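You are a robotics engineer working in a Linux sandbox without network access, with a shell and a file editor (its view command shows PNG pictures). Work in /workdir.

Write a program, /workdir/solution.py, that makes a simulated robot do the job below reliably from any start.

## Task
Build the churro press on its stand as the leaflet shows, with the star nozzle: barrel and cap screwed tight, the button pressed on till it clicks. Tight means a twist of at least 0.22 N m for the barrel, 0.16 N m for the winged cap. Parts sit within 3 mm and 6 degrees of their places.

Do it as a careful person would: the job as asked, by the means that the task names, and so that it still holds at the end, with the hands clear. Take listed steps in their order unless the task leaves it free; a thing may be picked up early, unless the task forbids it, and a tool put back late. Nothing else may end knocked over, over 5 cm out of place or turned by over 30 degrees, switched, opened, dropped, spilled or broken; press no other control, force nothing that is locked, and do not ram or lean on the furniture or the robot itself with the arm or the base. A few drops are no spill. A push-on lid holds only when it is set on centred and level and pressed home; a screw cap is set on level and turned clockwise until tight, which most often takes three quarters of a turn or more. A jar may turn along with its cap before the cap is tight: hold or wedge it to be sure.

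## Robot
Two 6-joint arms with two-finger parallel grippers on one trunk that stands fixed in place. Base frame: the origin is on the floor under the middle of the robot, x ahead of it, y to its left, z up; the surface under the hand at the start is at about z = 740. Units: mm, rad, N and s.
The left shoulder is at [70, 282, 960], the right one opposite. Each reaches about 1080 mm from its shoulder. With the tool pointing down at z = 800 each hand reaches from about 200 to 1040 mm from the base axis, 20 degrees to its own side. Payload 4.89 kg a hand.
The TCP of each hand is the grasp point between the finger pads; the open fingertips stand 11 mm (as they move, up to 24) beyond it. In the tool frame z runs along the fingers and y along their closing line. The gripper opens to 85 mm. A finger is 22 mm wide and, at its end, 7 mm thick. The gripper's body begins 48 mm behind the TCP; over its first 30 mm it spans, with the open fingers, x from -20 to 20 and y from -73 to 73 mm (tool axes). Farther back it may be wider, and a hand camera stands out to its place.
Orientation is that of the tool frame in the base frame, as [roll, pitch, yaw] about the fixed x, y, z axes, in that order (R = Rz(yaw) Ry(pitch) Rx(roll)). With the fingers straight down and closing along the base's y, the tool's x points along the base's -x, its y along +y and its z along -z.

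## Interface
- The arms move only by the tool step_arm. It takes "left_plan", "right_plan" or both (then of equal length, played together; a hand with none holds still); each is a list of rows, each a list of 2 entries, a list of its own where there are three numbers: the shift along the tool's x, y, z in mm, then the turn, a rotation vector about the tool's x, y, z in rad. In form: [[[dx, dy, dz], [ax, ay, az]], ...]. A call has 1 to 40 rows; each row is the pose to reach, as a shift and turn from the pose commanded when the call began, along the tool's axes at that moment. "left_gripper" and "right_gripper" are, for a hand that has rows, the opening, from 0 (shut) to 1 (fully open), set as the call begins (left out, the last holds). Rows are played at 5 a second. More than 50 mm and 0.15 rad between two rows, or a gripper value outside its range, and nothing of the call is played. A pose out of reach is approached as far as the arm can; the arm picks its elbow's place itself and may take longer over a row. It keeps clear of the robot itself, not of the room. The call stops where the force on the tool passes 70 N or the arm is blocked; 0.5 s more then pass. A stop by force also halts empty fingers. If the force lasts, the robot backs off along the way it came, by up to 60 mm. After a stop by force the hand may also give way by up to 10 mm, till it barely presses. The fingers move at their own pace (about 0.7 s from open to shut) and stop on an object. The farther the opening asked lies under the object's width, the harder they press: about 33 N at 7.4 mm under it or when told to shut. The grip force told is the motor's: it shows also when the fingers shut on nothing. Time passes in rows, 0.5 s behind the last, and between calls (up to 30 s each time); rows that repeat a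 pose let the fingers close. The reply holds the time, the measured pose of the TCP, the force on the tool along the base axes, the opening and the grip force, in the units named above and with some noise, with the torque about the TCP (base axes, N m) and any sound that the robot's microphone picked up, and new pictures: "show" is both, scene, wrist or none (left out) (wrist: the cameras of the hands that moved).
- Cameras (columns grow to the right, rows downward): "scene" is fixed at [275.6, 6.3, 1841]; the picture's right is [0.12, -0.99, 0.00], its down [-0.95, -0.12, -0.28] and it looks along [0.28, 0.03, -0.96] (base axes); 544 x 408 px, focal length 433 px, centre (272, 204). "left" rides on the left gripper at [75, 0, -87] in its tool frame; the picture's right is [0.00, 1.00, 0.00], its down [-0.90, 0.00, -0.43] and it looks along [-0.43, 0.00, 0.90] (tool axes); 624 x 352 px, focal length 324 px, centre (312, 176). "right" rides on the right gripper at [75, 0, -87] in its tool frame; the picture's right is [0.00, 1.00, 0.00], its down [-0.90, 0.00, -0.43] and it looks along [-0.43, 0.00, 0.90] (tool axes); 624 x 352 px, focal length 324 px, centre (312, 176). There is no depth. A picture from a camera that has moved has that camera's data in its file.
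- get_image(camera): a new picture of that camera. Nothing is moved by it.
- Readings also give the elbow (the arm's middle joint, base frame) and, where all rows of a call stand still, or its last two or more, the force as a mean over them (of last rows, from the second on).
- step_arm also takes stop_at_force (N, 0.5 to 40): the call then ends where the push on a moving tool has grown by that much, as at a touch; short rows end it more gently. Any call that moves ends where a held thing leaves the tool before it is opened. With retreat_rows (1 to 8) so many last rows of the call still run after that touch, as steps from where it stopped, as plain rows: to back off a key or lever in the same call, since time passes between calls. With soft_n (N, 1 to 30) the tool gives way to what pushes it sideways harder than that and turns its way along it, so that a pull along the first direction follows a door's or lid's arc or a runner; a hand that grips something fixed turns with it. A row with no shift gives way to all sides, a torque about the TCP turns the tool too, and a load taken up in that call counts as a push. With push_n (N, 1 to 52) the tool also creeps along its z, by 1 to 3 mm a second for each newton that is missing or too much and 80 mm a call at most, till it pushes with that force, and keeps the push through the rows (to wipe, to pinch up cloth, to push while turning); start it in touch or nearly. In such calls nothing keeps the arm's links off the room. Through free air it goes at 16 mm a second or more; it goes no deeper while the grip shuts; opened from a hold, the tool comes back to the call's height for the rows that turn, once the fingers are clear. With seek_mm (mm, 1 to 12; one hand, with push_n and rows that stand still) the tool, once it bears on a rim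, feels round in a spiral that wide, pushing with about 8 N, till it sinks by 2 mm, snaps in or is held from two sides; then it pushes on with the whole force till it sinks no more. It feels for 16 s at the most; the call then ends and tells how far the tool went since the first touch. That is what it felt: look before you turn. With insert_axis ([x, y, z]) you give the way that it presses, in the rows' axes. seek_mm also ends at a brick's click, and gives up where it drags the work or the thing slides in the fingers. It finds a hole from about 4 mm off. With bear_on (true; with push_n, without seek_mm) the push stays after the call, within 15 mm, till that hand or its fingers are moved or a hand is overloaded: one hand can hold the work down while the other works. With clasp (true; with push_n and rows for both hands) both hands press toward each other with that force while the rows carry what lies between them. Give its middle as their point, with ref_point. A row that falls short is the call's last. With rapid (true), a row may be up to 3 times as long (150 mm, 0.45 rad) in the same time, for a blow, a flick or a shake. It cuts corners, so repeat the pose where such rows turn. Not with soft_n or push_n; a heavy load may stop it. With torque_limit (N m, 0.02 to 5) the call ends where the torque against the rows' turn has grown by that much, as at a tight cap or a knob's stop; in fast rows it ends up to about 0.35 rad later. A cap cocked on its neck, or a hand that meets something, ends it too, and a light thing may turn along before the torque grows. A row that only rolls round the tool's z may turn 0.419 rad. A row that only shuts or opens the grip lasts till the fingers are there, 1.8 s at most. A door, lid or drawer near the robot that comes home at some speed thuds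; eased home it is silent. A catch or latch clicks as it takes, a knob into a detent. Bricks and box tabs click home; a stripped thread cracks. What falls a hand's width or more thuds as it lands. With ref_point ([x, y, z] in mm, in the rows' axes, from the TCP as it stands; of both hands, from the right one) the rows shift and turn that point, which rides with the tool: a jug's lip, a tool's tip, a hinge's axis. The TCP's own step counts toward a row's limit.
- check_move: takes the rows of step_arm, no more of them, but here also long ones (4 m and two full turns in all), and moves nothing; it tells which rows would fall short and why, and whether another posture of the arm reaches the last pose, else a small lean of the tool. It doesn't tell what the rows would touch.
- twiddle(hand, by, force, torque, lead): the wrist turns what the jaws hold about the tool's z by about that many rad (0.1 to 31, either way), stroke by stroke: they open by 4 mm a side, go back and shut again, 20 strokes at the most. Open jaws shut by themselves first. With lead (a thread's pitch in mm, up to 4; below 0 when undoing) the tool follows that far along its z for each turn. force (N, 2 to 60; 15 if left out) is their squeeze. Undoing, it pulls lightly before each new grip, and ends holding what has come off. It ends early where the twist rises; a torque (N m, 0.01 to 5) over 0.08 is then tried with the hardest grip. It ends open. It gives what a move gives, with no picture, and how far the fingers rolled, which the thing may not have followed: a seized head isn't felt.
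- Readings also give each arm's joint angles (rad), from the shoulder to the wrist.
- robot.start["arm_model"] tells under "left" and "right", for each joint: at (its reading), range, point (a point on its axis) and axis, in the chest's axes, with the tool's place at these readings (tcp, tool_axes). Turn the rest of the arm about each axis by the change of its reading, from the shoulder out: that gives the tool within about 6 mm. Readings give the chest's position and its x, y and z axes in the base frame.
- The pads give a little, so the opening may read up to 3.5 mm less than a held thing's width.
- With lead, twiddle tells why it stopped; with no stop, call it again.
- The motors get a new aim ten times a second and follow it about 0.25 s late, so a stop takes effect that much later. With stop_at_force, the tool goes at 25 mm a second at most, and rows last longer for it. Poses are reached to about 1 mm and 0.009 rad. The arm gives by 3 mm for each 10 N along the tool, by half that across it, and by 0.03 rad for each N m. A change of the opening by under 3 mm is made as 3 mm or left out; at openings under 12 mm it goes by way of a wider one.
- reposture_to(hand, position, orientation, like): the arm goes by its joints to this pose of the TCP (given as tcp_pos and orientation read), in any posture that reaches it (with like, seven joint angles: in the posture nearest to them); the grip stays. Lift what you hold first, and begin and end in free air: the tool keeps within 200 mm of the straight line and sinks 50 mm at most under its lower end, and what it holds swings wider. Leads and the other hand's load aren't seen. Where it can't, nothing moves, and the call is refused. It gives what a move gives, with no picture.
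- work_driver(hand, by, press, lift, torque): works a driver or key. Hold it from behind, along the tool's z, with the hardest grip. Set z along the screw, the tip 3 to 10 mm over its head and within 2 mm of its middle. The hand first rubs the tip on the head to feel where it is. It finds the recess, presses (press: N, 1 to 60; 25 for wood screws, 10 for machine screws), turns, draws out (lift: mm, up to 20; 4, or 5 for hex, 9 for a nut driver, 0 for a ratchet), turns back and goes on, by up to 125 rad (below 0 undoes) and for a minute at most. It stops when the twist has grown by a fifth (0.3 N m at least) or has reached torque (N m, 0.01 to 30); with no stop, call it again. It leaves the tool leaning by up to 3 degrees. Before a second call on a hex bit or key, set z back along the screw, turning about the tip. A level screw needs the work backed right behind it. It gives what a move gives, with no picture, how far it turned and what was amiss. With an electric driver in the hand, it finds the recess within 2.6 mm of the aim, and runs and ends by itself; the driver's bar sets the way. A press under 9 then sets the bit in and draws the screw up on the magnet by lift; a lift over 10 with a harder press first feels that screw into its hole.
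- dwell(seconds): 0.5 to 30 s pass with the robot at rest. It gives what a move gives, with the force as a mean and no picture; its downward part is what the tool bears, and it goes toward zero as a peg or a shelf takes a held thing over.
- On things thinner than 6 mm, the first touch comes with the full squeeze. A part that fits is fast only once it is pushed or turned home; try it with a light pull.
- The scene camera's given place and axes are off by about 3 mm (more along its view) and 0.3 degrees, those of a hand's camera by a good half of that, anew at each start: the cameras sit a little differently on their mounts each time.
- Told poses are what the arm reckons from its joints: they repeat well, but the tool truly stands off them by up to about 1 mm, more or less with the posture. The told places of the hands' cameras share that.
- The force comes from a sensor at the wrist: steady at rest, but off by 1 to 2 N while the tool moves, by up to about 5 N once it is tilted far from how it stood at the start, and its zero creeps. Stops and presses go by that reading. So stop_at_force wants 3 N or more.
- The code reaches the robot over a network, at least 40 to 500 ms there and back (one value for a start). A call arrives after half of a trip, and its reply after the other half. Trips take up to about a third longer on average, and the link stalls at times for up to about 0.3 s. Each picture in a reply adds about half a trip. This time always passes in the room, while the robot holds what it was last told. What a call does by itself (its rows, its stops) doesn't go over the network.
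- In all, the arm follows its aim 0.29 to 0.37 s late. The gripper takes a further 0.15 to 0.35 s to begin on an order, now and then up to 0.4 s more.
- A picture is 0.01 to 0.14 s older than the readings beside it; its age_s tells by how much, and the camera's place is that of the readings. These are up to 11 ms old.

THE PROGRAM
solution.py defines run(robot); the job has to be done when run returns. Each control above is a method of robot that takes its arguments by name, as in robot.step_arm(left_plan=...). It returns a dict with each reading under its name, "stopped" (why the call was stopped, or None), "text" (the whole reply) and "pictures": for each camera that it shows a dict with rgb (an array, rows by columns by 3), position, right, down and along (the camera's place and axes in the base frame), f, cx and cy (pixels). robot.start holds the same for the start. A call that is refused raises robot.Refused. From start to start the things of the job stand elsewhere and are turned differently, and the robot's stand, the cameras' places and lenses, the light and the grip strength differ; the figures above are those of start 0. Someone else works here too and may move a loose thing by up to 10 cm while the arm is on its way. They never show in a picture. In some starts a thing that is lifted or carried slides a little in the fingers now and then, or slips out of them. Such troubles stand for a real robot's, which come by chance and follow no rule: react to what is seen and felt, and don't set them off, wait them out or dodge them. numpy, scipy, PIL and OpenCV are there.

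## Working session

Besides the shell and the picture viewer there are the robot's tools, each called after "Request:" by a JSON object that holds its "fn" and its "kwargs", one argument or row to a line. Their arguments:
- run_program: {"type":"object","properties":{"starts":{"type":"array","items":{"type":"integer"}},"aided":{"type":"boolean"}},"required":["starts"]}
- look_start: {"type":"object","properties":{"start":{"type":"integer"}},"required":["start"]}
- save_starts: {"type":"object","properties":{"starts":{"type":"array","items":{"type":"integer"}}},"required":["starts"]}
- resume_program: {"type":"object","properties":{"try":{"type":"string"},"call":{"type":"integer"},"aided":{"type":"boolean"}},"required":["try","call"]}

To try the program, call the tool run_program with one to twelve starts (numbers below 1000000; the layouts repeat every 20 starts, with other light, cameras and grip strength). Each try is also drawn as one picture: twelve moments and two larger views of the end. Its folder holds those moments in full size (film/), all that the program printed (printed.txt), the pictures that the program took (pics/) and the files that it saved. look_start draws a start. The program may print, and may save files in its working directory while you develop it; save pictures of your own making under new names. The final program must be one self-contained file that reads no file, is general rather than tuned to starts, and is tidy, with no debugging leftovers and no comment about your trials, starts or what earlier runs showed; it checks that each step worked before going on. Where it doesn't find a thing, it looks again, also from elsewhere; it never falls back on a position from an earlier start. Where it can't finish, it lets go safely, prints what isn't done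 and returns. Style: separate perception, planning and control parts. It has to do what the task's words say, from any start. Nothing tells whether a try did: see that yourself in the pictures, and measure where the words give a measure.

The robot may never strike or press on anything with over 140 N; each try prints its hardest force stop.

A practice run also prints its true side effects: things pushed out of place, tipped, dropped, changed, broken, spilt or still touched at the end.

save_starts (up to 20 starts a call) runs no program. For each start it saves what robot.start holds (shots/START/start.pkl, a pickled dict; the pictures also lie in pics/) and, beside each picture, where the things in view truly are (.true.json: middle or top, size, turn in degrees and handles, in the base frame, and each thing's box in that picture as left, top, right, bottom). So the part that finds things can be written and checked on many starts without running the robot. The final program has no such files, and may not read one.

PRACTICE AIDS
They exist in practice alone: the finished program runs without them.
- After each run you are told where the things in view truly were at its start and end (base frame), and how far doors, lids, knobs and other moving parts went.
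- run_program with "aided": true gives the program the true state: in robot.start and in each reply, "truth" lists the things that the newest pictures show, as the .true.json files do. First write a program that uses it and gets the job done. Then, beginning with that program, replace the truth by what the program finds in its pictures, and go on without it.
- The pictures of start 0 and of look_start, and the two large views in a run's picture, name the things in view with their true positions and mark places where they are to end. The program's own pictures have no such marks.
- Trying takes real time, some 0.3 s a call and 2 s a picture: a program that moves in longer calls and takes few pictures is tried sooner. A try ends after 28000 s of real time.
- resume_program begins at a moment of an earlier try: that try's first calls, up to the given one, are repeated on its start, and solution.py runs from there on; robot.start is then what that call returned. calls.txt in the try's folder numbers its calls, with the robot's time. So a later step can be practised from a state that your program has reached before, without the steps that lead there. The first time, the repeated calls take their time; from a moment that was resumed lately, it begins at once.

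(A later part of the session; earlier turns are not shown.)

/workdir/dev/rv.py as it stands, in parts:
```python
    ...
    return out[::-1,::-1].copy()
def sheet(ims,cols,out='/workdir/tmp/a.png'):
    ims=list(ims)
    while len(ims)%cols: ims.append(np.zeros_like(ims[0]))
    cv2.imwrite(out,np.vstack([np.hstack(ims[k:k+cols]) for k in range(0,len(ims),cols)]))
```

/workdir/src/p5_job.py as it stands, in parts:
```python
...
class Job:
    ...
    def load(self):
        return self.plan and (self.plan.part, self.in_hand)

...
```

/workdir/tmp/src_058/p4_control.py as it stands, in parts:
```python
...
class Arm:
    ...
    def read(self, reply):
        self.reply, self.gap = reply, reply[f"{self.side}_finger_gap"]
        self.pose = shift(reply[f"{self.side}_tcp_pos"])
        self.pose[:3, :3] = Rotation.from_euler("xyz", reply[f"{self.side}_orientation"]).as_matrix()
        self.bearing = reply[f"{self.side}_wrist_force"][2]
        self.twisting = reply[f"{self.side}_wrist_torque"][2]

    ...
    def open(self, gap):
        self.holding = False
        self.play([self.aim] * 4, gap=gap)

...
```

Request:
{"fn": "run_program", "kwargs": {
  "starts": [1000,1001,1002,1003,1004,1005,1006,1007,1008,1009],
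  "aided": false
}}

```text
start 1000: the program ran to its end; ended at 709 s after 326 calls; force stops 0; side effects: none; picture: runs/061_start1000/film.png
truly, at the start (base frame, mm): churro press stand middle [457.0, 86.0, 753.0], turned -74.0 degrees; nozzle ring middle [615.0, 151.0, 754.0], turned 43.0 degrees; star nozzle middle [799.0, 263.0, 745.0], turned -174.0 degrees; white seal middle [594.0, 417.0, 754.0], turned -84.0 degrees; plunger middle [781.0, -221.0, 837.0], turned -64.0 degrees; wooden handle middle [694.0, 170.0, 748.0], turned 80.0 degrees; barrel middle [814.0, -47.0, 764.0], turned -142.0 degrees; winged cap middle [607.0, -256.0, 749.0], turned -64.0 degrees; black button middle [653.0, 61.0, 748.0], turned 1.0 degrees; round nozzle middle [670.0, 310.0, 745.0], turned -90.0 degrees; seal rest middle [594.0, 417.0, 746.0], turned -84.0 degrees; square nozzle middle [750.0, 355.0, 745.0], turned -90.0 degrees; leaflet middle [954.0, 301.0, 873.0], turned -87.0 degrees
truly, at the end (base frame, mm): churro press stand middle [457.0, 86.0, 753.0], turned -74.0 degrees; nozzle ring middle [457.0, 86.0, 770.0], turned 44.0 degrees; plunger middle [457.0, 86.0, 872.0], turned -27.0 degrees; wooden handle middle [458.0, 86.0, 951.0], turned 106.0 degrees; barrel middle [457.0, 86.0, 840.0], turned -118.0 degrees; winged cap middle [457.0, 86.0, 902.0], turned -73.0 degrees; black button middle [457.0, 87.0, 967.0], turned -6.0 degrees; seal rest middle [595.0, 417.0, 746.0], turned -84.0 degrees
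The churro press is built.

start 1001: the program ran to its end; ended at 753 s after 376 calls; force stops 0; side effects: none; picture: runs/061_start1001/film.png
truly, at the start (base frame, mm): churro press stand middle [507.0, 128.0, 753.0], turned 154.0 degrees; nozzle ring middle [693.0, -64.0, 754.0], turned 78.0 degrees; star nozzle middle [669.0, 109.0, 745.0], turned -66.0 degrees; white seal middle [602.0, 294.0, 754.0], turned -55.0 degrees; plunger middle [463.0, -238.0, 837.0], turned 65.0 degrees; wooden handle middle [533.0, -401.0, 748.0], turned -175.0 degrees; barrel middle [585.0, -213.0, 764.0], turned -64.0 degrees; winged cap middle [446.0, -43.0, 749.0], turned 101.0 degrees; black button middle [607.0, -7.0, 748.0], turned -83.0 degrees; seal rest middle [602.0, 294.0, 746.0], turned -55.0 degrees; round nozzle middle [670.0, 210.0, 745.0], turned -90.0 degrees; square nozzle middle [750.0, 255.0, 745.0], turned -90.0 degrees
truly, at the end (base frame, mm): churro press stand middle [507.0, 128.0, 753.0], turned 154.0 degrees; nozzle ring middle [507.0, 128.0, 770.0], turned 92.0 degrees; star nozzle middle [507.0, 128.0, 765.0], turned -76.0 degrees; white seal middle [507.0, 130.0, 772.0], turned -94.0 degrees; wooden handle middle [508.0, 128.0, 951.0], turned 155.0 degrees; winged cap middle [507.0, 128.0, 902.0], turned 155.0 degrees; black button middle [507.0, 129.0, 967.0], turned -64.0 degrees
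The churro press is built.

start 1002: the program ran to its end; ended at 791 s after 325 calls; force stops 0; side effects: none; picture: runs/061_start1002/film.png
truly, at the start (base frame, mm): churro press stand middle [491.0, 169.0, 753.0], turned -101.0 degrees; nozzle ring middle [727.0, 77.0, 754.0], turned 65.0 degrees; star nozzle middle [662.0, 215.0, 745.0], turned -18.0 degrees; white seal middle [588.0, 453.0, 754.0], turned -119.0 degrees; plunger middle [752.0, -66.0, 837.0], turned 3.0 degrees; wooden handle middle [584.0, -237.0, 748.0], turned -32.0 degrees; barrel middle [450.0, -74.0, 764.0], turned 121.0 degrees; winged cap middle [647.0, -50.0, 749.0], turned -49.0 degrees; black button middle [475.0, -222.0, 748.0], turned 176.0 degrees; round nozzle middle [670.0, 310.0, 745.0], turned -90.0 degrees; seal rest middle [588.0, 453.0, 746.0], turned -119.0 degrees; square nozzle middle [750.0, 355.0, 745.0], turned -90.0 degrees
truly, at the end (base frame, mm): churro press stand middle [491.0, 169.0, 753.0], turned -101.0 degrees; nozzle ring middle [491.0, 169.0, 770.0], turned 77.0 degrees; star nozzle middle [491.0, 169.0, 765.0], turned -30.0 degrees; white seal middle [490.0, 170.0, 772.0], turned -178.0 degrees; wooden handle middle [492.0, 169.0, 951.0], turned 79.0 degrees; barrel middle [491.0, 169.0, 840.0], turned 80.0 degrees; winged cap middle [491.0, 169.0, 902.0], turned 78.0 degrees; black button middle [491.0, 169.0, 967.0], turned -145.0 degrees; seal rest middle [588.0, 453.0, 746.0], turned -119.0 degrees
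The churro press is built.

start 1003: the program ran to its end; ended at 754 s after 375 calls; force stops 0; side effects: none; picture: runs/061_start1003/film.png
truly, at the start (base frame, mm): churro press stand middle [700.0, 70.0, 753.0], turned -90.0 degrees; nozzle ring middle [804.0, 205.0, 754.0], turned -152.0 degrees; star nozzle middle [506.0, 114.0, 745.0], turned -64.0 degrees; white seal middle [518.0, 349.0, 754.0], turned -130.0 degrees; plunger middle [637.0, -200.0, 837.0], turned 65.0 degrees; wooden handle middle [854.0, -17.0, 748.0], turned 86.0 degrees; barrel middle [556.0, -45.0, 764.0], turned 67.0 degrees; winged cap middle [674.0, -91.0, 749.0], turned 87.0 degrees; black button middle [592.0, -340.0, 748.0], turned 134.0 degrees; seal rest middle [518.0, 349.0, 746.0], turned -130.0 degrees; round nozzle middle [720.0, 260.0, 745.0], turned -90.0 degrees; square nozzle middle [800.0, 305.0, 745.0], turned -90.0 degrees
truly, at the end (base frame, mm): churro press stand middle [700.0, 70.0, 753.0], turned -90.0 degrees; nozzle ring middle [700.0, 70.0, 770.0], turned -152.0 degrees; star nozzle middle [701.0, 71.0, 765.0], turned -63.0 degrees; white seal middle [700.0, 71.0, 772.0], turned -165.0 degrees; wooden handle middle [701.0, 70.0, 951.0], turned 90.0 degrees; barrel middle [700.0, 70.0, 840.0], turned 30.0 degrees; winged cap middle [700.0, 70.0, 902.0], turned 92.0 degrees; black button middle [700.0, 70.0, 967.0], turned 165.0 degrees; seal rest middle [517.0, 349.0, 746.0], turned -130.0 degrees
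star nozzle: the fingers closed to 0 mm instead of 46
winged cap: it slipped out of the fingers
The churro press is built.

start 1004: the program ran to its end; ended at 968 s after 452 calls; force stops 0; side effects: none; picture: runs/061_start1004/film.png
truly, at the start (base frame, mm): churro press stand middle [834.0, 42.0, 753.0], turned -22.0 degrees; nozzle ring middle [543.0, 258.0, 754.0], turned -80.0 degrees; star nozzle middle [650.0, 232.0, 745.0], turned -80.0 degrees; white seal middle [680.0, 423.0, 754.0], turned -122.0 degrees; plunger middle [648.0, 129.0, 837.0], turned -106.0 degrees; wooden handle middle [726.0, -193.0, 748.0], turned -103.0 degrees; barrel middle [569.0, -195.0, 764.0], turned 105.0 degrees; winged cap middle [547.0, 25.0, 749.0], turned -21.0 degrees; black button middle [490.0, 164.0, 748.0], turned 112.0 degrees; round nozzle middle [670.0, 310.0, 745.0], turned -90.0 degrees; seal rest middle [680.0, 423.0, 746.0], turned -122.0 degrees; square nozzle middle [750.0, 355.0, 745.0], turned -90.0 degrees
truly, at the end (base frame, mm): churro press stand middle [814.0, 62.0, 753.0], turned -23.0 degrees; nozzle ring middle [814.0, 62.0, 770.0], turned -85.0 degrees; plunger middle [814.0, 62.0, 872.0], turned -113.0 degrees; wooden handle middle [813.0, 62.0, 951.0], turned 157.0 degrees; barrel middle [814.0, 62.0, 840.0], turned 68.0 degrees; winged cap middle [814.0, 62.0, 902.0], turned -22.0 degrees; black button middle [814.0, 62.0, 967.0], turned -144.0 degrees
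wooden handle: it slipped out of the fingers
button: it slipped out of the fingers
The churro press is built.

start 1005: the program ran to its end; ended at 727 s after 322 calls; force stops 0; side effects: none; picture: runs/061_start1005/film.png
truly, at the start (base frame, mm): churro press stand middle [650.0, 19.0, 753.0], turned -89.0 degrees; nozzle ring middle [581.0, 162.0, 754.0], turned 77.0 degrees; star nozzle middle [416.0, 122.0, 745.0], turned 123.0 degrees; white seal middle [617.0, 265.0, 754.0], turned -76.0 degrees; plunger middle [601.0, -144.0, 837.0], turned 142.0 degrees; wooden handle middle [436.0, -187.0, 748.0], turned -7.0 degrees; barrel middle [497.0, -79.0, 764.0], turned 124.0 degrees; winged cap middle [807.0, -73.0, 749.0], turned 47.0 degrees; black button middle [544.0, -250.0, 748.0], turned 47.0 degrees; seal rest middle [617.0, 265.0, 746.0], turned -76.0 degrees; round nozzle middle [720.0, 210.0, 745.0], turned -90.0 degrees; square nozzle middle [800.0, 255.0, 745.0], turned -90.0 degrees; leaflet middle [1010.0, 257.0, 873.0], turned -93.0 degrees
truly, at the end (base frame, mm): churro press stand middle [650.0, 19.0, 753.0], turned -89.0 degrees; nozzle ring middle [650.0, 19.0, 770.0], turned 89.0 degrees; star nozzle middle [650.0, 18.0, 765.0], turned 118.0 degrees; white seal middle [649.0, 19.0, 772.0], turned -109.0 degrees; plunger middle [650.0, 19.0, 872.0], turned 144.0 degrees; wooden handle middle [649.0, 19.0, 951.0], turned 91.0 degrees; barrel middle [650.0, 19.0, 840.0], turned 63.0 degrees; winged cap middle [650.0, 19.0, 902.0], turned 91.0 degrees; black button middle [650.0, 19.0, 967.0], turned 73.0 degrees
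The churro press is built.

start 1006: the program ran to its end; ended at 735 s after 348 calls; force stops 0; side effects: none; picture: runs/061_start1006/film.png
truly, at the start (base frame, mm): churro press stand middle [725.0, 102.0, 753.0], turned -99.0 degrees; nozzle ring middle [590.0, 258.0, 754.0], turned -143.0 degrees; star nozzle middle [523.0, 379.0, 745.0], turned -95.0 degrees; white seal middle [627.0, 392.0, 754.0], turned -122.0 degrees; plunger middle [641.0, -25.0, 837.0], turned 132.0 degrees; wooden handle middle [878.0, -70.0, 748.0], turned 2.0 degrees; barrel middle [758.0, -267.0, 764.0], turned -22.0 degrees; winged cap middle [897.0, 48.0, 749.0], turned 9.0 degrees; black button middle [577.0, -6.0, 748.0], turned 115.0 degrees; seal rest middle [627.0, 392.0, 746.0], turned -122.0 degrees; round nozzle middle [720.0, 310.0, 745.0], turned -90.0 degrees; square nozzle middle [800.0, 355.0, 745.0], turned -90.0 degrees
truly, at the end (base frame, mm): churro press stand middle [725.0, 102.0, 753.0], turned -99.0 degrees; nozzle ring middle [725.0, 102.0, 770.0], turned -161.0 degrees; plunger middle [725.0, 102.0, 872.0], turned 144.0 degrees; wooden handle middle [725.0, 102.0, 951.0], turned 81.0 degrees; barrel middle [725.0, 102.0, 840.0], turned -8.0 degrees; winged cap middle [725.0, 102.0, 902.0], turned 81.0 degrees; black button middle [725.0, 102.0, 967.0], turned 125.0 degrees
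The churro press is built.

start 1007: the program ran to its end; ended at 930 s after 394 calls; force stops 0; side effects: none; picture: runs/061_start1007/film.png
truly, at the start (base frame, mm): churro press stand middle [698.0, 120.0, 753.0], turned 176.0 degrees; nozzle ring middle [368.0, 263.0, 754.0], turned 96.0 degrees; star nozzle middle [575.0, 238.0, 745.0], turned -73.0 degrees; white seal middle [546.0, 368.0, 754.0], turned -121.0 degrees; plunger middle [567.0, -26.0, 837.0], turned 73.0 degrees; wooden handle middle [516.0, 84.0, 748.0], turned -49.0 degrees; barrel middle [416.0, -242.0, 764.0], turned -153.0 degrees; winged cap middle [736.0, -99.0, 749.0], turned 139.0 degrees; black button middle [484.0, -71.0, 748.0], turned 101.0 degrees; square nozzle middle [750.0, 355.0, 745.0], turned -90.0 degrees; round nozzle middle [670.0, 310.0, 745.0], turned -90.0 degrees; seal rest middle [546.0, 368.0, 746.0], turned -121.0 degrees; leaflet middle [973.0, 296.0, 873.0], turned -85.0 degrees
truly, at the end (base frame, mm): churro press stand middle [698.0, 120.0, 753.0], turned 176.0 degrees; nozzle ring middle [698.0, 120.0, 770.0], turned 54.0 degrees; plunger middle [698.0, 120.0, 872.0], turned 77.0 degrees; wooden handle middle [698.0, 120.0, 951.0], turned -5.0 degrees; barrel middle [698.0, 120.0, 840.0], turned 168.0 degrees; winged cap middle [698.0, 120.0, 902.0], turned 173.0 degrees; black button middle [698.0, 120.0, 967.0], turned 110.0 degrees; seal rest middle [545.0, 368.0, 746.0], turned -121.0 degrees
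barrel: it slipped out of the fingers
The churro press is built.

start 1008: the program ran to its end; ended at 762 s after 364 calls; force stops 0; side effects: none; picture: runs/061_start1008/film.png
truly, at the start (base frame, mm): churro press stand middle [613.0, 5.0, 753.0], turned 149.0 degrees; nozzle ring middle [790.0, 39.0, 754.0], turned 171.0 degrees; star nozzle middle [610.0, 161.0, 745.0], turned -142.0 degrees; white seal middle [697.0, 321.0, 754.0], turned -112.0 degrees; plunger middle [777.0, -346.0, 837.0], turned -132.0 degrees; wooden handle middle [424.0, -90.0, 748.0], turned -43.0 degrees; barrel middle [533.0, -342.0, 764.0], turned 179.0 degrees; winged cap middle [746.0, -230.0, 749.0], turned 65.0 degrees; black button middle [660.0, -361.0, 748.0], turned 179.0 degrees; round nozzle middle [720.0, 160.0, 745.0], turned -90.0 degrees; seal rest middle [697.0, 321.0, 746.0], turned -112.0 degrees; square nozzle middle [800.0, 205.0, 745.0], turned -90.0 degrees
truly, at the end (base frame, mm): churro press stand middle [613.0, 5.0, 753.0], turned 149.0 degrees; nozzle ring middle [613.0, 5.0, 770.0], turned 148.0 degrees; star nozzle middle [612.0, 6.0, 765.0], turned -155.0 degrees; white seal middle [613.0, 7.0, 772.0], turned -154.0 degrees; wooden handle middle [613.0, 5.0, 951.0], turned -29.0 degrees; barrel middle [613.0, 5.0, 840.0], turned -166.0 degrees; winged cap middle [613.0, 5.0, 902.0], turned -30.0 degrees; black button middle [613.0, 6.0, 967.0], turned -137.0 degrees
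The churro press is built.

start 1009: the program ran to its end; ended at 1031 s after 407 calls; force stops 0; side effects: none; picture: runs/061_start1009/film.png
truly, at the start (base frame, mm): churro press stand middle [850.0, -36.0, 753.0], turned -106.0 degrees; nozzle ring middle [570.0, 215.0, 754.0], turned -7.0 degrees; star nozzle middle [528.0, 410.0, 745.0], turned 84.0 degrees; white seal middle [625.0, 358.0, 754.0], turned -60.0 degrees; plunger middle [732.0, -251.0, 837.0], turned 50.0 degrees; wooden handle middle [442.0, -70.0, 748.0], turned 38.0 degrees; barrel middle [759.0, 118.0, 764.0], turned -155.0 degrees; winged cap middle [576.0, -379.0, 749.0], turned 71.0 degrees; black button middle [690.0, -53.0, 748.0], turned 99.0 degrees; seal rest middle [625.0, 358.0, 746.0], turned -60.0 degrees; round nozzle middle [720.0, 210.0, 745.0], turned -90.0 degrees; square nozzle middle [800.0, 255.0, 745.0], turned -90.0 degrees; leaflet middle [1018.0, 340.0, 873.0], turned -94.0 degrees
truly, at the end (base frame, mm): churro press stand middle [821.0, -89.0, 753.0], turned -107.0 degrees; nozzle ring middle [821.0, -89.0, 770.0], turned -49.0 degrees; wooden handle middle [821.0, -89.0, 951.0], turned 73.0 degrees; barrel middle [821.0, -89.0, 840.0], turned -168.0 degrees; winged cap middle [821.0, -89.0, 902.0], turned 73.0 degrees; black button middle [821.0, -89.0, 967.0], turned 94.0 degrees
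star nozzle: it slipped out of the fingers
The churro press is built.
```

```bash
cd /workdir/runs/061_start1009 && ls; ls pics | head -5; ls pics | wc -l; head -c 900 calls.txt; echo; grep -n -i -E "click|snap|crack|thud" calls.txt | head; cat pics/$(ls pics | grep json | sed -n 10p) | head -c 700
```

```text
calls.txt
film
film.png
pics
printed.txt
solution.py
000_left.json
000_left.png
000_right.json
000_right.png
000_scene.json
160
1 4.8 s step_arm
2 9.5 s step_arm
3 10.8 s step_arm
4 13.2 s step_arm
5 14.5 s step_arm
6 18.3 s step_arm
7 19.6 s step_arm
8 23.4 s step_arm
9 24.7 s step_arm
10 30.1 s step_arm
11 31.6 s step_arm
12 35.1 s step_arm
13 36.5 s step_arm
14 38.8 s step_arm
15 40.1 s step_arm
16 43.9 s step_arm
17 45.2 s step_arm
18 49.0 s step_arm
19 50.4 s step_arm
20 66.6 s step_arm
21 67.9 s step_arm
22 73.5 s step_arm
23 74.9 s step_arm
24 78.4 s step_arm
25 79.8 s step_arm
26 82.4 s step_arm
27 84.4 s step_arm
28 86.4 s step_arm
29 89.1 s step_arm
30 90.4 s step_arm
31 91.7 s step_arm
32 94.2 s step_arm
33 95.5 s step_arm
34 97.3 s step_arm
35 100.0 s step_arm
36 103.1 s step_arm
37 104.6 s step_arm
38 109.8 s step_arm
39 112.3 s step_arm
40 113.6 s step_arm
41 118.5 s step_arm
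42 119.8 s step_arm
43 122.7 s step_arm
44 124.7 s step_arm
45 127.2 s step_arm
46 130.1 s step_arm
47 131.6 s step_arm
48 13
{"position": [484.4, -200.5, 1186.7], "right": [0.006, 1.0, -0.0038], "down": [0.9025, -0.0037, 0.4308], "along": [0.4307, -0.006, -0.9025], "f": 323.6, "cx": 312.0, "cy": 176.0, "age_s": 0.047}
```

```bash
cd /workdir && sed -n 80,110p dev/log.py | cut -c1-220; md5sum solution.py; cp solution.py tmp/final_061.py
```

```text
_wrap(Arm, 'push', lambda r, s, *a, **k: G['job'].plan and _say(' push', a, k, s.bearing, 'h%.1f' % G['job'].height()))
_wrap(Arm, 'calibrate', lambda r, s: r or _say('CALIBRATION FAILED', s.side))
_move = Arm.move
def _move2(s, *goals, **k):
    try: return _move(s, *goals, **k)
    except Mishap as m:
        if 'get where' in str(m):
            _say('SHORT', s.side, 'goal', goals[-1][:3, 3], (goals[-1][:3, 2] * 100).round(), 'twist', np.degrees(s.kinematics.twist(goals[-1])).round(), 'at', s.pose[:3, 3], 'q', np.degrees(s.reply[s.side + '_joint angl
            G['short'] = G.get('short', 0) + 1
            if G['short'] > 4: raise RuntimeError('often short')
        raise
Arm.move = _move2
_work = Job.work
def _work2(s, part, *a): G['part'] = part; _say('==', part.name); return _work(s, part, *a)
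Job.work = _work2
_init = Job.__init__
def _init2(s, robot): G['job'] = s; _init(s, robot)
Job.__init__ = _init2
_run = run
def run(robot):
    try: _run(_Robot(robot))
    except Exception: print(_tb.format_exc()); G['exc'] = _tb.format_exc().strip().split('\n')[-1]
    _pickle.dump(G.get('views'), open('views.pkl', 'wb'))
    _say('END', 'built', len(G['job'].scene.built), 'cpu %.0f' % _time.process_time(), G.get('exc', ''))
    with open('log.txt', 'w') as f: f.write('\n'.join(G['log']) + '\n')
    _print('\n'.join(l[:110] for l in G['log'] if not l.startswith(('[', 'Traceback', 'The churro')) or 'END' in l)[-260:])
c03b9f7b6e2c48195f7155b73ed3652b  solution.py
```

```bash
cd /workdir && cat > dev/check_end.py <<'E'
import sys,glob,json,numpy as np,cv2
# per try: the closest hand views of the ring with nozzle and seal, of the plunger in the barrel, and of the finished press
runs={k:tuple(map(float,v.split(','))) for k,v in (a.split('=') for a in sys.argv[1:])}
def crop(f,p,half):
    j=json.load(open(f[:-4]+'.json')); d=np.array(p)-j['position']; z=d@j['along']
    u,v=j['cx']+j['f']*(d@j['right'])/z, j['cy']+j['f']*(d@j['down'])/z
    im=cv2.imread(f); r=half*j['f']/z
    if z<=0 or not(10<u<im.shape[1]-10 and 10<v<im.shape[0]-10): return None,None
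    M=np.array([[75/r,0,75-u*75/r],[0,75/r,75-v*75/r]]); return cv2.warpAffine(im,M,(150,150),flags=cv2.INTER_CUBIC),z
cols=[]
for run,(x,y) in runs.items():
    fs=sorted(f for f in glob.glob(f'runs/{run}/pics/*.png') if 'scene' not in f)
    best=[]
    for f in fs:
        c,z=crop(f,[x,y,775],40)
        if c is None or z>330: continue
        h=cv2.cvtColor(c,cv2.COLOR_BGR2HSV)[45:105,45:105]
        if (((h[...,0]>15)&(h[...,0]<35)&(h[...,1]>130))).mean()>0.12: best.append((f,c,z))
    a=min(best[-3:],key=lambda b:b[2]) if best else None
    last=[(f,)+crop(f,[x,y,955],62) for f in fs[-2:]]
    last=[l for l in last if l[1] is not None][-1]
    col=[a[1] if a else np.zeros((150,150,3),'uint8'),last[1]]
    cv2.putText(col[0],run[-4:]+':'+(a[0].split('/')[-1][:3] if a else ''),(2,12),0,.45,(0,255,255),1)
    cols.append(np.vstack(col))
while len(cols)%5: cols.append(np.zeros_like(cols[0]))
cv2.imwrite('tmp/a.png',cv2.resize(np.vstack([np.hstack(cols[i:i+5]) for i in range(0,len(cols),5)]),None,fx=1.5,fy=1.5,interpolation=cv2.INTER_CUBIC))
E
python dev/check_end.py 061_start1000=457,86 061_start1001=507,128 061_start1002=491,169 061_start1003=700,70 061_start1004=814,62 061_start1005=650,19 061_start1006=725,102 061_start1007=698,120 061_start1008=613,5 061_start1009=821,-89
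```

```text
(no output)
```

View /workdir/tmp/a.png

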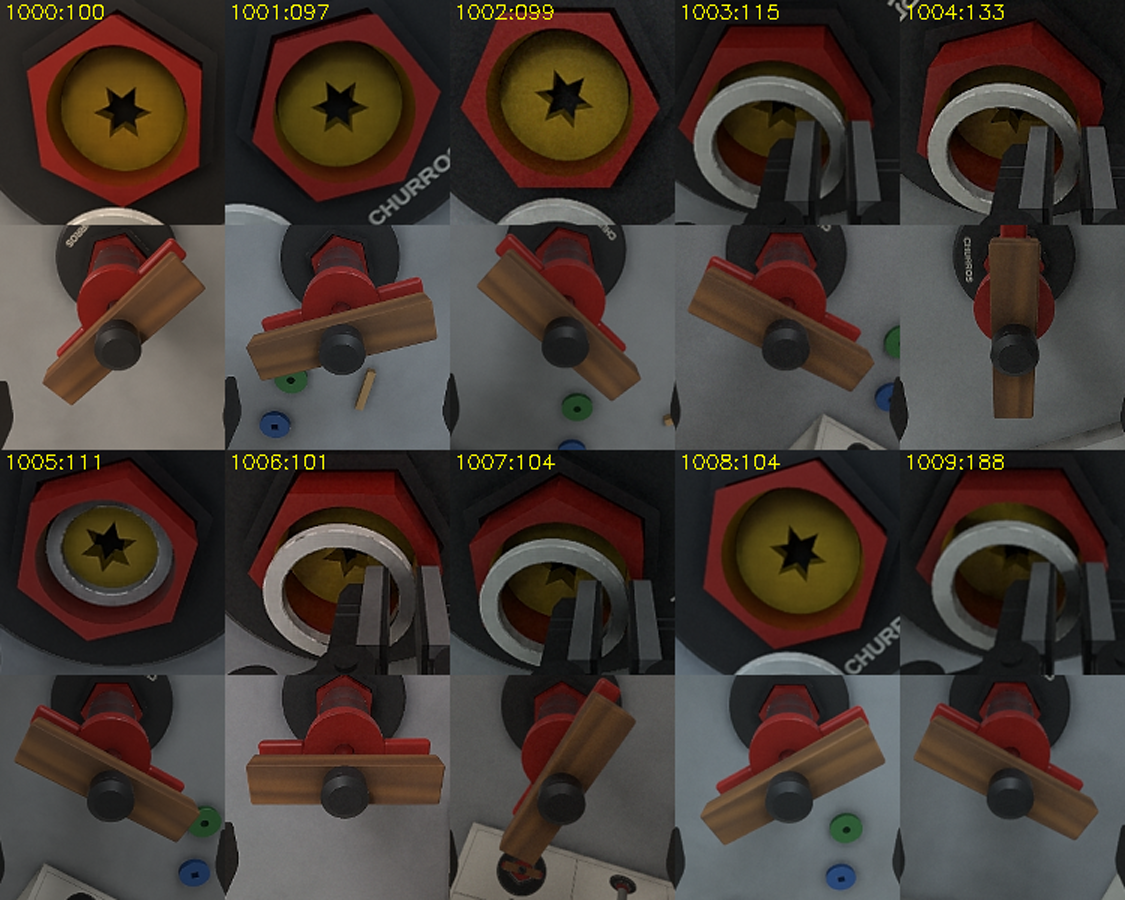

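```bash
cd /workdir && python - <<'E'
import glob,json,numpy as np,cv2
exec(open('dev/check_end.py').read().split('cols=[]')[0].replace("runs={","_={"))
R={1000:(457,86,100),1001:(507,128,97),1002:(491,169,99),1003:(700,70,115),1004:(814,62,133),1005:(650,19,110),1006:(725,102,101),1007:(698,120,104),1008:(613,5,104),1009:(821,-89,188)}
out=[]
for s,(x,y,n) in R.items():
    fs=[f for f in sorted(glob.glob(f'runs/061_start{s}/pics/*.png')) if 'scene' not in f and int(f.split('/')[-1][:3])>n]
    k=1 if s in (1000,1001,1002,1008) else 0
    c,z=crop(fs[k],[x,y,775],40); cv2.putText(c,f"{s}:{fs[k].split('/')[-1][:3]}",(2,12),0,.45,(0,255,255),1); out.append(c)
cv2.imwrite('tmp/a.png',cv2.resize(np.vstack([np.hstack(out[:5]),np.hstack(out[5:])]),None,fx=1.5,fy=1.5,interpolation=cv2.INTER_CUBIC))
E
```

```text
(no output)
```

View /workdir/tmp/a.png

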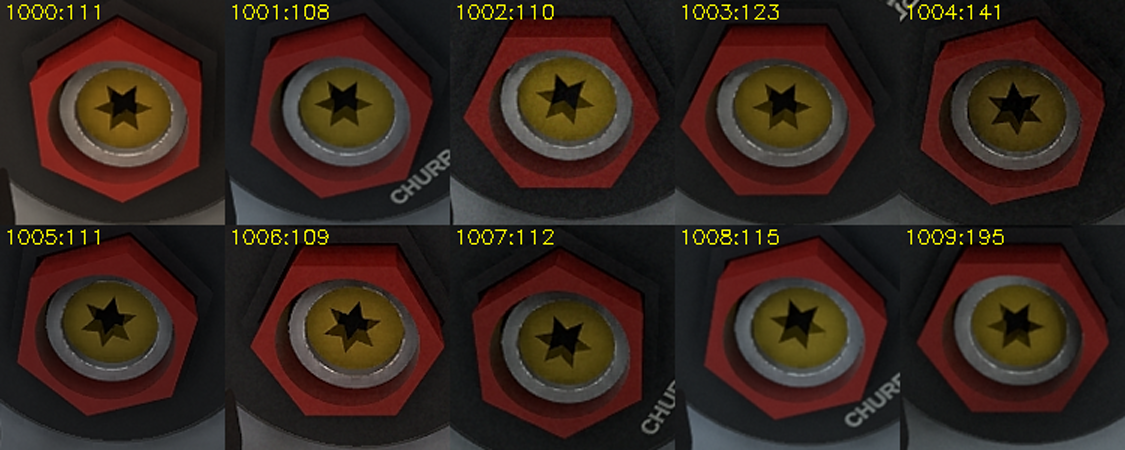

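Request:
{"fn": "run_program", "kwargs": {
  "starts": [1010,1011,1012,1013,1014,1015,1016,1017,1018,1019],
  "aided": false
}}

```text
start 1010: the program ran to its end; ended at 820 s after 367 calls; force stops 0; side effects: none; picture: runs/062_start1010/film.png
truly, at the start (base frame, mm): churro press stand middle [563.0, 27.0, 753.0], turned -19.0 degrees; nozzle ring middle [709.0, 118.0, 754.0], turned 28.0 degrees; star nozzle middle [762.0, -17.0, 745.0], turned 140.0 degrees; white seal middle [542.0, 189.0, 754.0], turned -58.0 degrees; plunger middle [843.0, -201.0, 837.0], turned -28.0 degrees; wooden handle middle [468.0, -125.0, 748.0], turned -31.0 degrees; barrel middle [671.0, -333.0, 764.0], turned -126.0 degrees; winged cap middle [673.0, -142.0, 749.0], turned 100.0 degrees; black button middle [504.0, -292.0, 748.0], turned -57.0 degrees; seal rest middle [542.0, 189.0, 746.0], turned -58.0 degrees; round nozzle middle [670.0, 210.0, 745.0], turned -90.0 degrees; square nozzle middle [750.0, 255.0, 745.0], turned -90.0 degrees
truly, at the end (base frame, mm): churro press stand middle [563.0, 27.0, 753.0], turned -20.0 degrees; nozzle ring middle [563.0, 27.0, 770.0], turned 39.0 degrees; star nozzle middle [564.0, 26.0, 765.0], turned 141.0 degrees; white seal middle [563.0, 28.0, 772.0], turned -73.0 degrees; wooden handle middle [564.0, 27.0, 951.0], turned -19.0 degrees; barrel middle [563.0, 27.0, 840.0], turned -82.0 degrees; winged cap middle [563.0, 27.0, 902.0], turned 160.0 degrees; black button middle [563.0, 27.0, 967.0], turned -29.0 degrees
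The churro press is built.

start 1011: the program ran to its end; ended at 751 s after 352 calls; force stops 0; side effects: none; picture: runs/062_start1011/film.png
truly, at the start (base frame, mm): churro press stand middle [897.0, 11.0, 753.0], turned 4.0 degrees; nozzle ring middle [776.0, 462.0, 754.0], turned -134.0 degrees; star nozzle middle [664.0, 126.0, 745.0], turned -119.0 degrees; white seal middle [600.0, 300.0, 754.0], turned -116.0 degrees; plunger middle [756.0, 110.0, 837.0], turned -101.0 degrees; wooden handle middle [569.0, -283.0, 748.0], turned -90.0 degrees; barrel middle [561.0, 58.0, 764.0], turned 98.0 degrees; winged cap middle [696.0, -115.0, 749.0], turned 19.0 degrees; black button middle [835.0, -166.0, 748.0], turned 7.0 degrees; seal rest middle [600.0, 300.0, 746.0], turned -116.0 degrees; round nozzle middle [720.0, 260.0, 745.0], turned -90.0 degrees; square nozzle middle [800.0, 305.0, 745.0], turned -90.0 degrees; leaflet middle [955.0, 365.0, 873.0], turned -95.0 degrees
truly, at the end (base frame, mm): churro press stand middle [717.0, 12.0, 753.0], turned 4.0 degrees; nozzle ring middle [717.0, 12.0, 770.0], turned -178.0 degrees; plunger middle [717.0, 12.0, 872.0], turned -105.0 degrees; wooden handle middle [717.0, 12.0, 951.0], turned 4.0 degrees; barrel middle [717.0, 12.0, 840.0], turned 65.0 degrees; winged cap middle [717.0, 12.0, 902.0], turned 5.0 degrees; black button middle [717.0, 12.0, 967.0], turned 22.0 degrees
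The churro press is built.

start 1012: the program ran to its end; ended at 692 s after 325 calls; force stops 0; side effects: none; picture: runs/062_start1012/film.png
truly, at the start (base frame, mm): churro press stand middle [691.0, 10.0, 753.0], turned -90.0 degrees; nozzle ring middle [540.0, 173.0, 754.0], turned -83.0 degrees; star nozzle middle [463.0, 258.0, 745.0], turned 58.0 degrees; white seal middle [629.0, 316.0, 754.0], turned -62.0 degrees; plunger middle [704.0, -167.0, 837.0], turned 171.0 degrees; wooden handle middle [571.0, -114.0, 748.0], turned -73.0 degrees; barrel middle [895.0, 4.0, 764.0], turned -89.0 degrees; winged cap middle [926.0, -167.0, 749.0], turned -82.0 degrees; black button middle [534.0, -226.0, 748.0], turned -85.0 degrees; seal rest middle [629.0, 316.0, 746.0], turned -62.0 degrees; round nozzle middle [670.0, 210.0, 745.0], turned -90.0 degrees; square nozzle middle [750.0, 255.0, 745.0], turned -90.0 degrees; leaflet middle [913.0, 350.0, 873.0], turned -84.0 degrees
truly, at the end (base frame, mm): churro press stand middle [691.0, 10.0, 753.0], turned -90.0 degrees; nozzle ring middle [691.0, 10.0, 770.0], turned -91.0 degrees; star nozzle middle [691.0, 10.0, 765.0], turned 42.0 degrees; white seal middle [690.0, 12.0, 772.0], turned -96.0 degrees; plunger middle [691.0, 10.0, 872.0], turned 179.0 degrees; wooden handle middle [691.0, 11.0, 951.0], turned -89.0 degrees; barrel middle [691.0, 10.0, 840.0], turned -58.0 degrees; winged cap middle [691.0, 10.0, 902.0], turned -88.0 degrees; black button middle [691.0, 10.0, 967.0], turned -61.0 degrees
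The churro press is built.

start 1013: the program ran to its end; ended at 846 s after 398 calls; force stops 0; side effects: none; picture: runs/062_start1013/film.png
truly, at the start (base frame, mm): churro press stand middle [789.0, 124.0, 753.0], turned 7.0 degrees; nozzle ring middle [778.0, 420.0, 754.0], turned -147.0 degrees; star nozzle middle [513.0, 193.0, 745.0], turned 130.0 degrees; white seal middle [574.0, 294.0, 754.0], turned -75.0 degrees; plunger middle [583.0, -73.0, 837.0], turned 143.0 degrees; wooden handle middle [814.0, -315.0, 748.0], turned 142.0 degrees; barrel middle [956.0, 28.0, 764.0], turned 178.0 degrees; winged cap middle [773.0, -57.0, 749.0], turned 159.0 degrees; black button middle [909.0, -150.0, 748.0], turned -94.0 degrees; seal rest middle [574.0, 294.0, 746.0], turned -75.0 degrees; round nozzle middle [770.0, 260.0, 745.0], turned -90.0 degrees
truly, at the end (base frame, mm): churro press stand middle [789.0, 124.0, 753.0], turned 7.0 degrees; nozzle ring middle [789.0, 124.0, 770.0], turned -175.0 degrees; wooden handle middle [790.0, 123.0, 951.0], turned -174.0 degrees; barrel middle [789.0, 124.0, 840.0], turned -173.0 degrees; winged cap middle [789.0, 124.0, 902.0], turned -173.0 degrees; black button middle [790.0, 124.0, 967.0], turned -73.0 degrees; seal rest middle [574.0, 294.0, 746.0], turned -75.0 degrees
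The churro press is built.

start 1014: the program ran to its end; ended at 842 s after 401 calls; force stops 0; side effects: none; picture: runs/062_start1014/film.png
truly, at the start (base frame, mm): churro press stand middle [841.0, 41.0, 753.0], turned -99.0 degrees; nozzle ring middle [638.0, -86.0, 754.0], turned -104.0 degrees; star nozzle middle [500.0, 143.0, 745.0], turned -14.0 degrees; white seal middle [633.0, 220.0, 754.0], turned -59.0 degrees; plunger middle [943.0, -92.0, 837.0], turned -80.0 degrees; wooden handle middle [613.0, 122.0, 748.0], turned -59.0 degrees; barrel middle [673.0, -367.0, 764.0], turned -116.0 degrees; winged cap middle [806.0, -170.0, 749.0], turned -22.0 degrees; black button middle [620.0, -221.0, 748.0], turned 133.0 degrees; seal rest middle [633.0, 220.0, 746.0], turned -59.0 degrees; round nozzle middle [770.0, 160.0, 745.0], turned -90.0 degrees; square nozzle middle [850.0, 205.0, 745.0], turned -90.0 degrees
truly, at the end (base frame, mm): churro press stand middle [801.0, 40.0, 753.0], turned -99.0 degrees; nozzle ring middle [801.0, 40.0, 770.0], turned -101.0 degrees; plunger middle [802.0, 40.0, 872.0], turned -67.0 degrees; wooden handle middle [802.0, 40.0, 951.0], turned -99.0 degrees; barrel middle [801.0, 40.0, 840.0], turned -83.0 degrees; winged cap middle [801.0, 40.0, 902.0], turned -98.0 degrees; black button middle [801.0, 40.0, 967.0], turned 154.0 degrees
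The churro press is built.

start 1015: the program ran to its end; ended at 810 s after 362 calls; force stops 0; side effects: none; picture: runs/062_start1015/film.png
truly, at the start (base frame, mm): churro press stand middle [555.0, 68.0, 753.0], turned 17.0 degrees; nozzle ring middle [475.0, 233.0, 754.0], turned 94.0 degrees; star nozzle middle [794.0, 157.0, 745.0], turned -24.0 degrees; white seal middle [535.0, 317.0, 754.0], turned -125.0 degrees; plunger middle [802.0, -122.0, 837.0], turned 108.0 degrees; wooden handle middle [780.0, -269.0, 748.0], turned -66.0 degrees; barrel middle [458.0, -171.0, 764.0], turned 88.0 degrees; winged cap middle [691.0, 95.0, 749.0], turned 93.0 degrees; black button middle [377.0, -196.0, 748.0], turned 67.0 degrees; round nozzle middle [670.0, 210.0, 745.0], turned -90.0 degrees; square nozzle middle [750.0, 255.0, 745.0], turned -90.0 degrees; seal rest middle [535.0, 317.0, 746.0], turned -125.0 degrees; leaflet middle [967.0, 364.0, 873.0], turned -82.0 degrees
truly, at the end (base frame, mm): churro press stand middle [555.0, 68.0, 753.0], turned 17.0 degrees; nozzle ring middle [555.0, 68.0, 770.0], turned 75.0 degrees; plunger middle [556.0, 68.0, 872.0], turned 130.0 degrees; wooden handle middle [556.0, 68.0, 951.0], turned 16.0 degrees; barrel middle [555.0, 68.0, 840.0], turned -73.0 degrees; winged cap middle [555.0, 68.0, 902.0], turned -164.0 degrees; black button middle [556.0, 68.0, 967.0], turned 91.0 degrees; seal rest middle [536.0, 316.0, 746.0], turned -124.0 degrees
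barrel: it slipped out of the fingers
plunger: it doesn't go in
The churro press is built.

start 1016: the program ran to its end; ended at 971 s after 420 calls; force stops 0; side effects: none; picture: runs/062_start1016/film.png
truly, at the start (base frame, mm): churro press stand middle [638.0, 78.0, 753.0], turned -9.0 degrees; nozzle ring middle [658.0, 229.0, 754.0], turned 140.0 degrees; star nozzle middle [818.0, 111.0, 745.0], turned -148.0 degrees; white seal middle [721.0, 366.0, 754.0], turned -121.0 degrees; plunger middle [859.0, 12.0, 837.0], turned -115.0 degrees; wooden handle middle [574.0, -128.0, 748.0], turned -72.0 degrees; barrel middle [682.0, -288.0, 764.0], turned 53.0 degrees; winged cap middle [953.0, -174.0, 749.0], turned 68.0 degrees; black button middle [869.0, -313.0, 748.0], turned 131.0 degrees; round nozzle middle [770.0, 210.0, 745.0], turned -90.0 degrees; seal rest middle [721.0, 366.0, 746.0], turned -121.0 degrees; square nozzle middle [850.0, 255.0, 745.0], turned -90.0 degrees
truly, at the end (base frame, mm): churro press stand middle [638.0, 78.0, 753.0], turned -9.0 degrees; nozzle ring middle [639.0, 78.0, 770.0], turned 109.0 degrees; wooden handle middle [639.0, 78.0, 951.0], turned 171.0 degrees; barrel middle [639.0, 78.0, 840.0], turned 97.0 degrees; winged cap middle [639.0, 78.0, 902.0], turned -7.0 degrees; black button middle [639.0, 78.0, 967.0], turned 158.0 degrees
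barrel: it slipped out of the fingers
wooden handle: it slipped out of the fingers
The churro press is built.

start 1017: the program ran to its end; ended at 733 s after 356 calls; force stops 0; side effects: none; picture: runs/062_start1017/film.png
truly, at the start (base frame, mm): churro press stand middle [669.0, -57.0, 753.0], turned -16.0 degrees; nozzle ring middle [427.0, 135.0, 754.0], turned 49.0 degrees; star nozzle middle [578.0, 141.0, 745.0], turned 102.0 degrees; white seal middle [588.0, 218.0, 754.0], turned -120.0 degrees; plunger middle [371.0, -207.0, 837.0], turned -144.0 degrees; wooden handle middle [629.0, -408.0, 748.0], turned -169.0 degrees; barrel middle [654.0, -277.0, 764.0], turned -125.0 degrees; winged cap middle [513.0, -143.0, 749.0], turned -119.0 degrees; black button middle [840.0, -219.0, 748.0], turned -109.0 degrees; seal rest middle [588.0, 218.0, 746.0], turned -120.0 degrees; round nozzle middle [670.0, 210.0, 745.0], turned -90.0 degrees; square nozzle middle [750.0, 255.0, 745.0], turned -90.0 degrees
truly, at the end (base frame, mm): churro press stand middle [669.0, -57.0, 753.0], turned -16.0 degrees; nozzle ring middle [669.0, -57.0, 770.0], turned 42.0 degrees; star nozzle middle [668.0, -57.0, 765.0], turned 87.0 degrees; white seal middle [668.0, -57.0, 772.0], turned -154.0 degrees; wooden handle middle [669.0, -57.0, 951.0], turned 165.0 degrees; barrel middle [669.0, -57.0, 840.0], turned -103.0 degrees; winged cap middle [669.0, -57.0, 902.0], turned 164.0 degrees; black button middle [669.0, -57.0, 967.0], turned -99.0 degrees
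wooden handle: it slipped out of the fingers
The churro press is built.

start 1018: the program ran to its end; ended at 754 s after 377 calls; force stops 0; side effects: none; picture: runs/062_start1018/film.png
truly, at the start (base frame, mm): churro press stand middle [598.0, -16.0, 753.0], turned -65.0 degrees; nozzle ring middle [647.0, 184.0, 754.0], turned -17.0 degrees; star nozzle middle [764.0, 332.0, 745.0], turned 75.0 degrees; white seal middle [645.0, 293.0, 754.0], turned -98.0 degrees; plunger middle [568.0, -203.0, 837.0], turned -55.0 degrees; wooden handle middle [883.0, -71.0, 748.0], turned 148.0 degrees; barrel middle [654.0, -343.0, 764.0], turned -25.0 degrees; winged cap middle [797.0, 59.0, 749.0], turned 44.0 degrees; black button middle [649.0, -154.0, 748.0], turned 97.0 degrees; seal rest middle [645.0, 293.0, 746.0], turned -98.0 degrees; round nozzle middle [720.0, 210.0, 745.0], turned -90.0 degrees; square nozzle middle [800.0, 255.0, 745.0], turned -90.0 degrees
truly, at the end (base frame, mm): churro press stand middle [598.0, -16.0, 753.0], turned -66.0 degrees; nozzle ring middle [598.0, -16.0, 770.0], turned -7.0 degrees; plunger middle [597.0, -16.0, 872.0], turned -37.0 degrees; wooden handle middle [597.0, -16.0, 951.0], turned 113.0 degrees; barrel middle [598.0, -16.0, 840.0], turned -2.0 degrees; winged cap middle [598.0, -16.0, 902.0], turned -66.0 degrees; black button middle [597.0, -16.0, 967.0], turned 103.0 degrees
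nozzle ring: it slipped out of the fingers
winged cap: it slipped out of the fingers
The churro press is built.

start 1019: the program ran to its end; ended at 773 s after 344 calls; force stops 0; side effects: none; picture: runs/062_start1019/film.png
truly, at the start (base frame, mm): churro press stand middle [673.0, 108.0, 753.0], turned 75.0 degrees; nozzle ring middle [609.0, 272.0, 754.0], turned -121.0 degrees; star nozzle middle [790.0, 402.0, 745.0], turned -84.0 degrees; white seal middle [608.0, 364.0, 754.0], turned -115.0 degrees; plunger middle [911.0, 48.0, 837.0], turned -117.0 degrees; wooden handle middle [897.0, -208.0, 748.0], turned 109.0 degrees; barrel middle [695.0, -73.0, 764.0], turned -55.0 degrees; winged cap middle [462.0, 8.0, 749.0], turned 54.0 degrees; black button middle [758.0, -243.0, 748.0], turned 46.0 degrees; seal rest middle [608.0, 364.0, 746.0], turned -115.0 degrees; round nozzle middle [720.0, 260.0, 745.0], turned -90.0 degrees; square nozzle middle [800.0, 305.0, 745.0], turned -90.0 degrees
truly, at the end (base frame, mm): churro press stand middle [673.0, 108.0, 753.0], turned 75.0 degrees; nozzle ring middle [673.0, 108.0, 770.0], turned -107.0 degrees; plunger middle [673.0, 108.0, 872.0], turned -125.0 degrees; wooden handle middle [674.0, 108.0, 951.0], turned 75.0 degrees; barrel middle [673.0, 108.0, 840.0], turned 27.0 degrees; winged cap middle [673.0, 108.0, 902.0], turned 75.0 degrees; black button middle [673.0, 108.0, 967.0], turned 68.0 degrees
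The churro press is built.
```

```bash
cd /workdir && python - <<'E'
import glob,json,numpy as np,cv2
exec(open('dev/check_end.py').read().split('cols=[]')[0].replace("runs={","_={"))
R={1010:(563,27),1011:(717,12),1012:(691,10),1013:(789,124),1014:(801,40),1015:(555,68),1016:(638,78),1017:(669,-57),1018:(598,-16),1019:(673,108)}
out=[]
for s,(x,y) in R.items():
    fs=[f for f in sorted(glob.glob(f'runs/062_start{s}/pics/*.png')) if 'scene' not in f]
    good=[]
    for f in fs:
        c,z=crop(f,[x,y,775],40)
        if c is None or z>260: continue
        h=cv2.cvtColor(c,cv2.COLOR_BGR2HSV)[45:105,45:105]
        yel=((h[...,0]>15)&(h[...,0]<35)&(h[...,1]>130)).mean()
        g=cv2.cvtColor(c,cv2.COLOR_BGR2HSV)[35:115,30:120]; wh=((g[...,1]<70)&(g[...,2]>70)).mean()
        if yel>0.3 and wh>0.08: good.append((f,c))
    f,c=good[-1]; cv2.putText(c,f"{s}:{f.split('/')[-1][:3]}",(2,12),0,.45,(0,255,255),1)
    last=[l for l in (crop(f,[x,y,955],62)[0] for f in fs[-2:]) if l is not None][-1]
    out.append(np.vstack([c,last]))
cv2.imwrite('tmp/a.png',cv2.resize(np.vstack([np.hstack(out[:5]),np.hstack(out[5:])]),None,fx=1.5,fy=1.5,interpolation=cv2.INTER_CUBIC))
E
cmp solution.py tmp/final_061.py && cmp solution.py runs/062_start1019/solution.py && echo same
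```

```text
same
```

View /workdir/tmp/a.png

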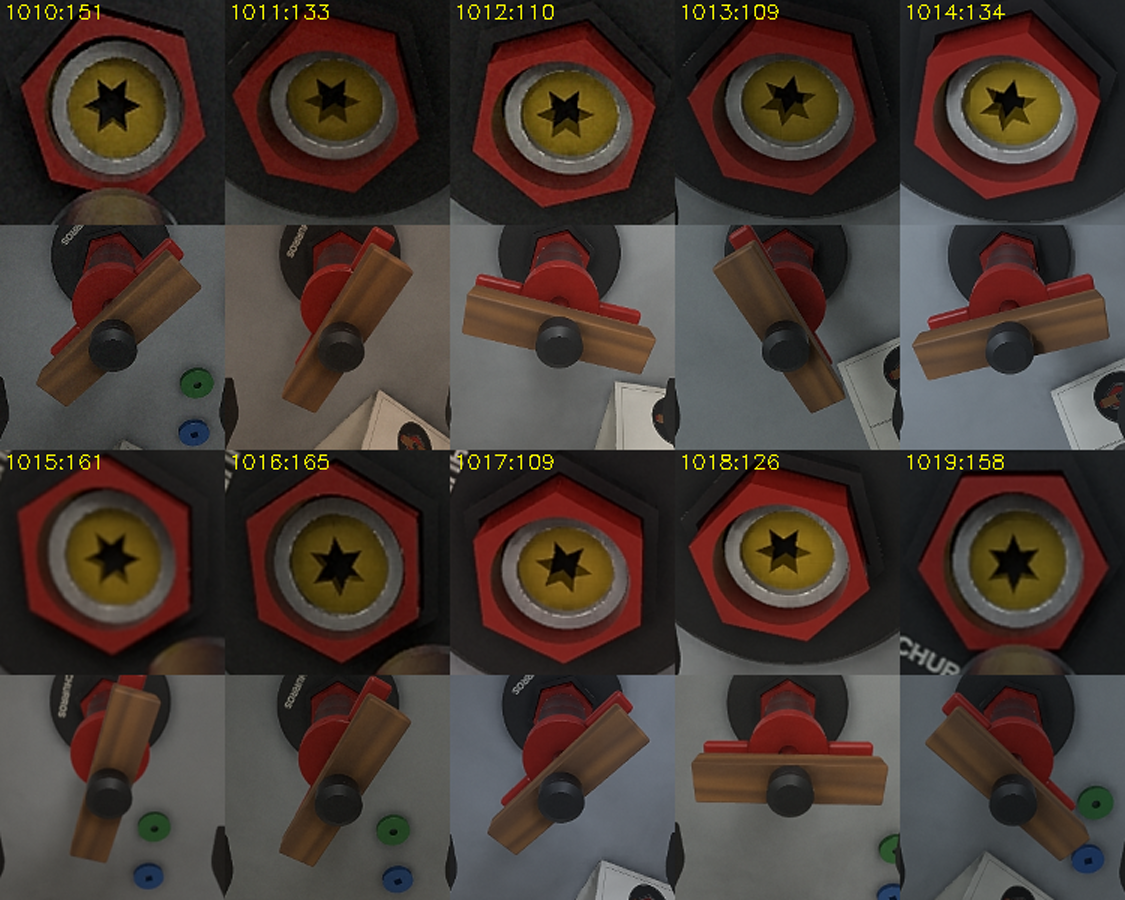

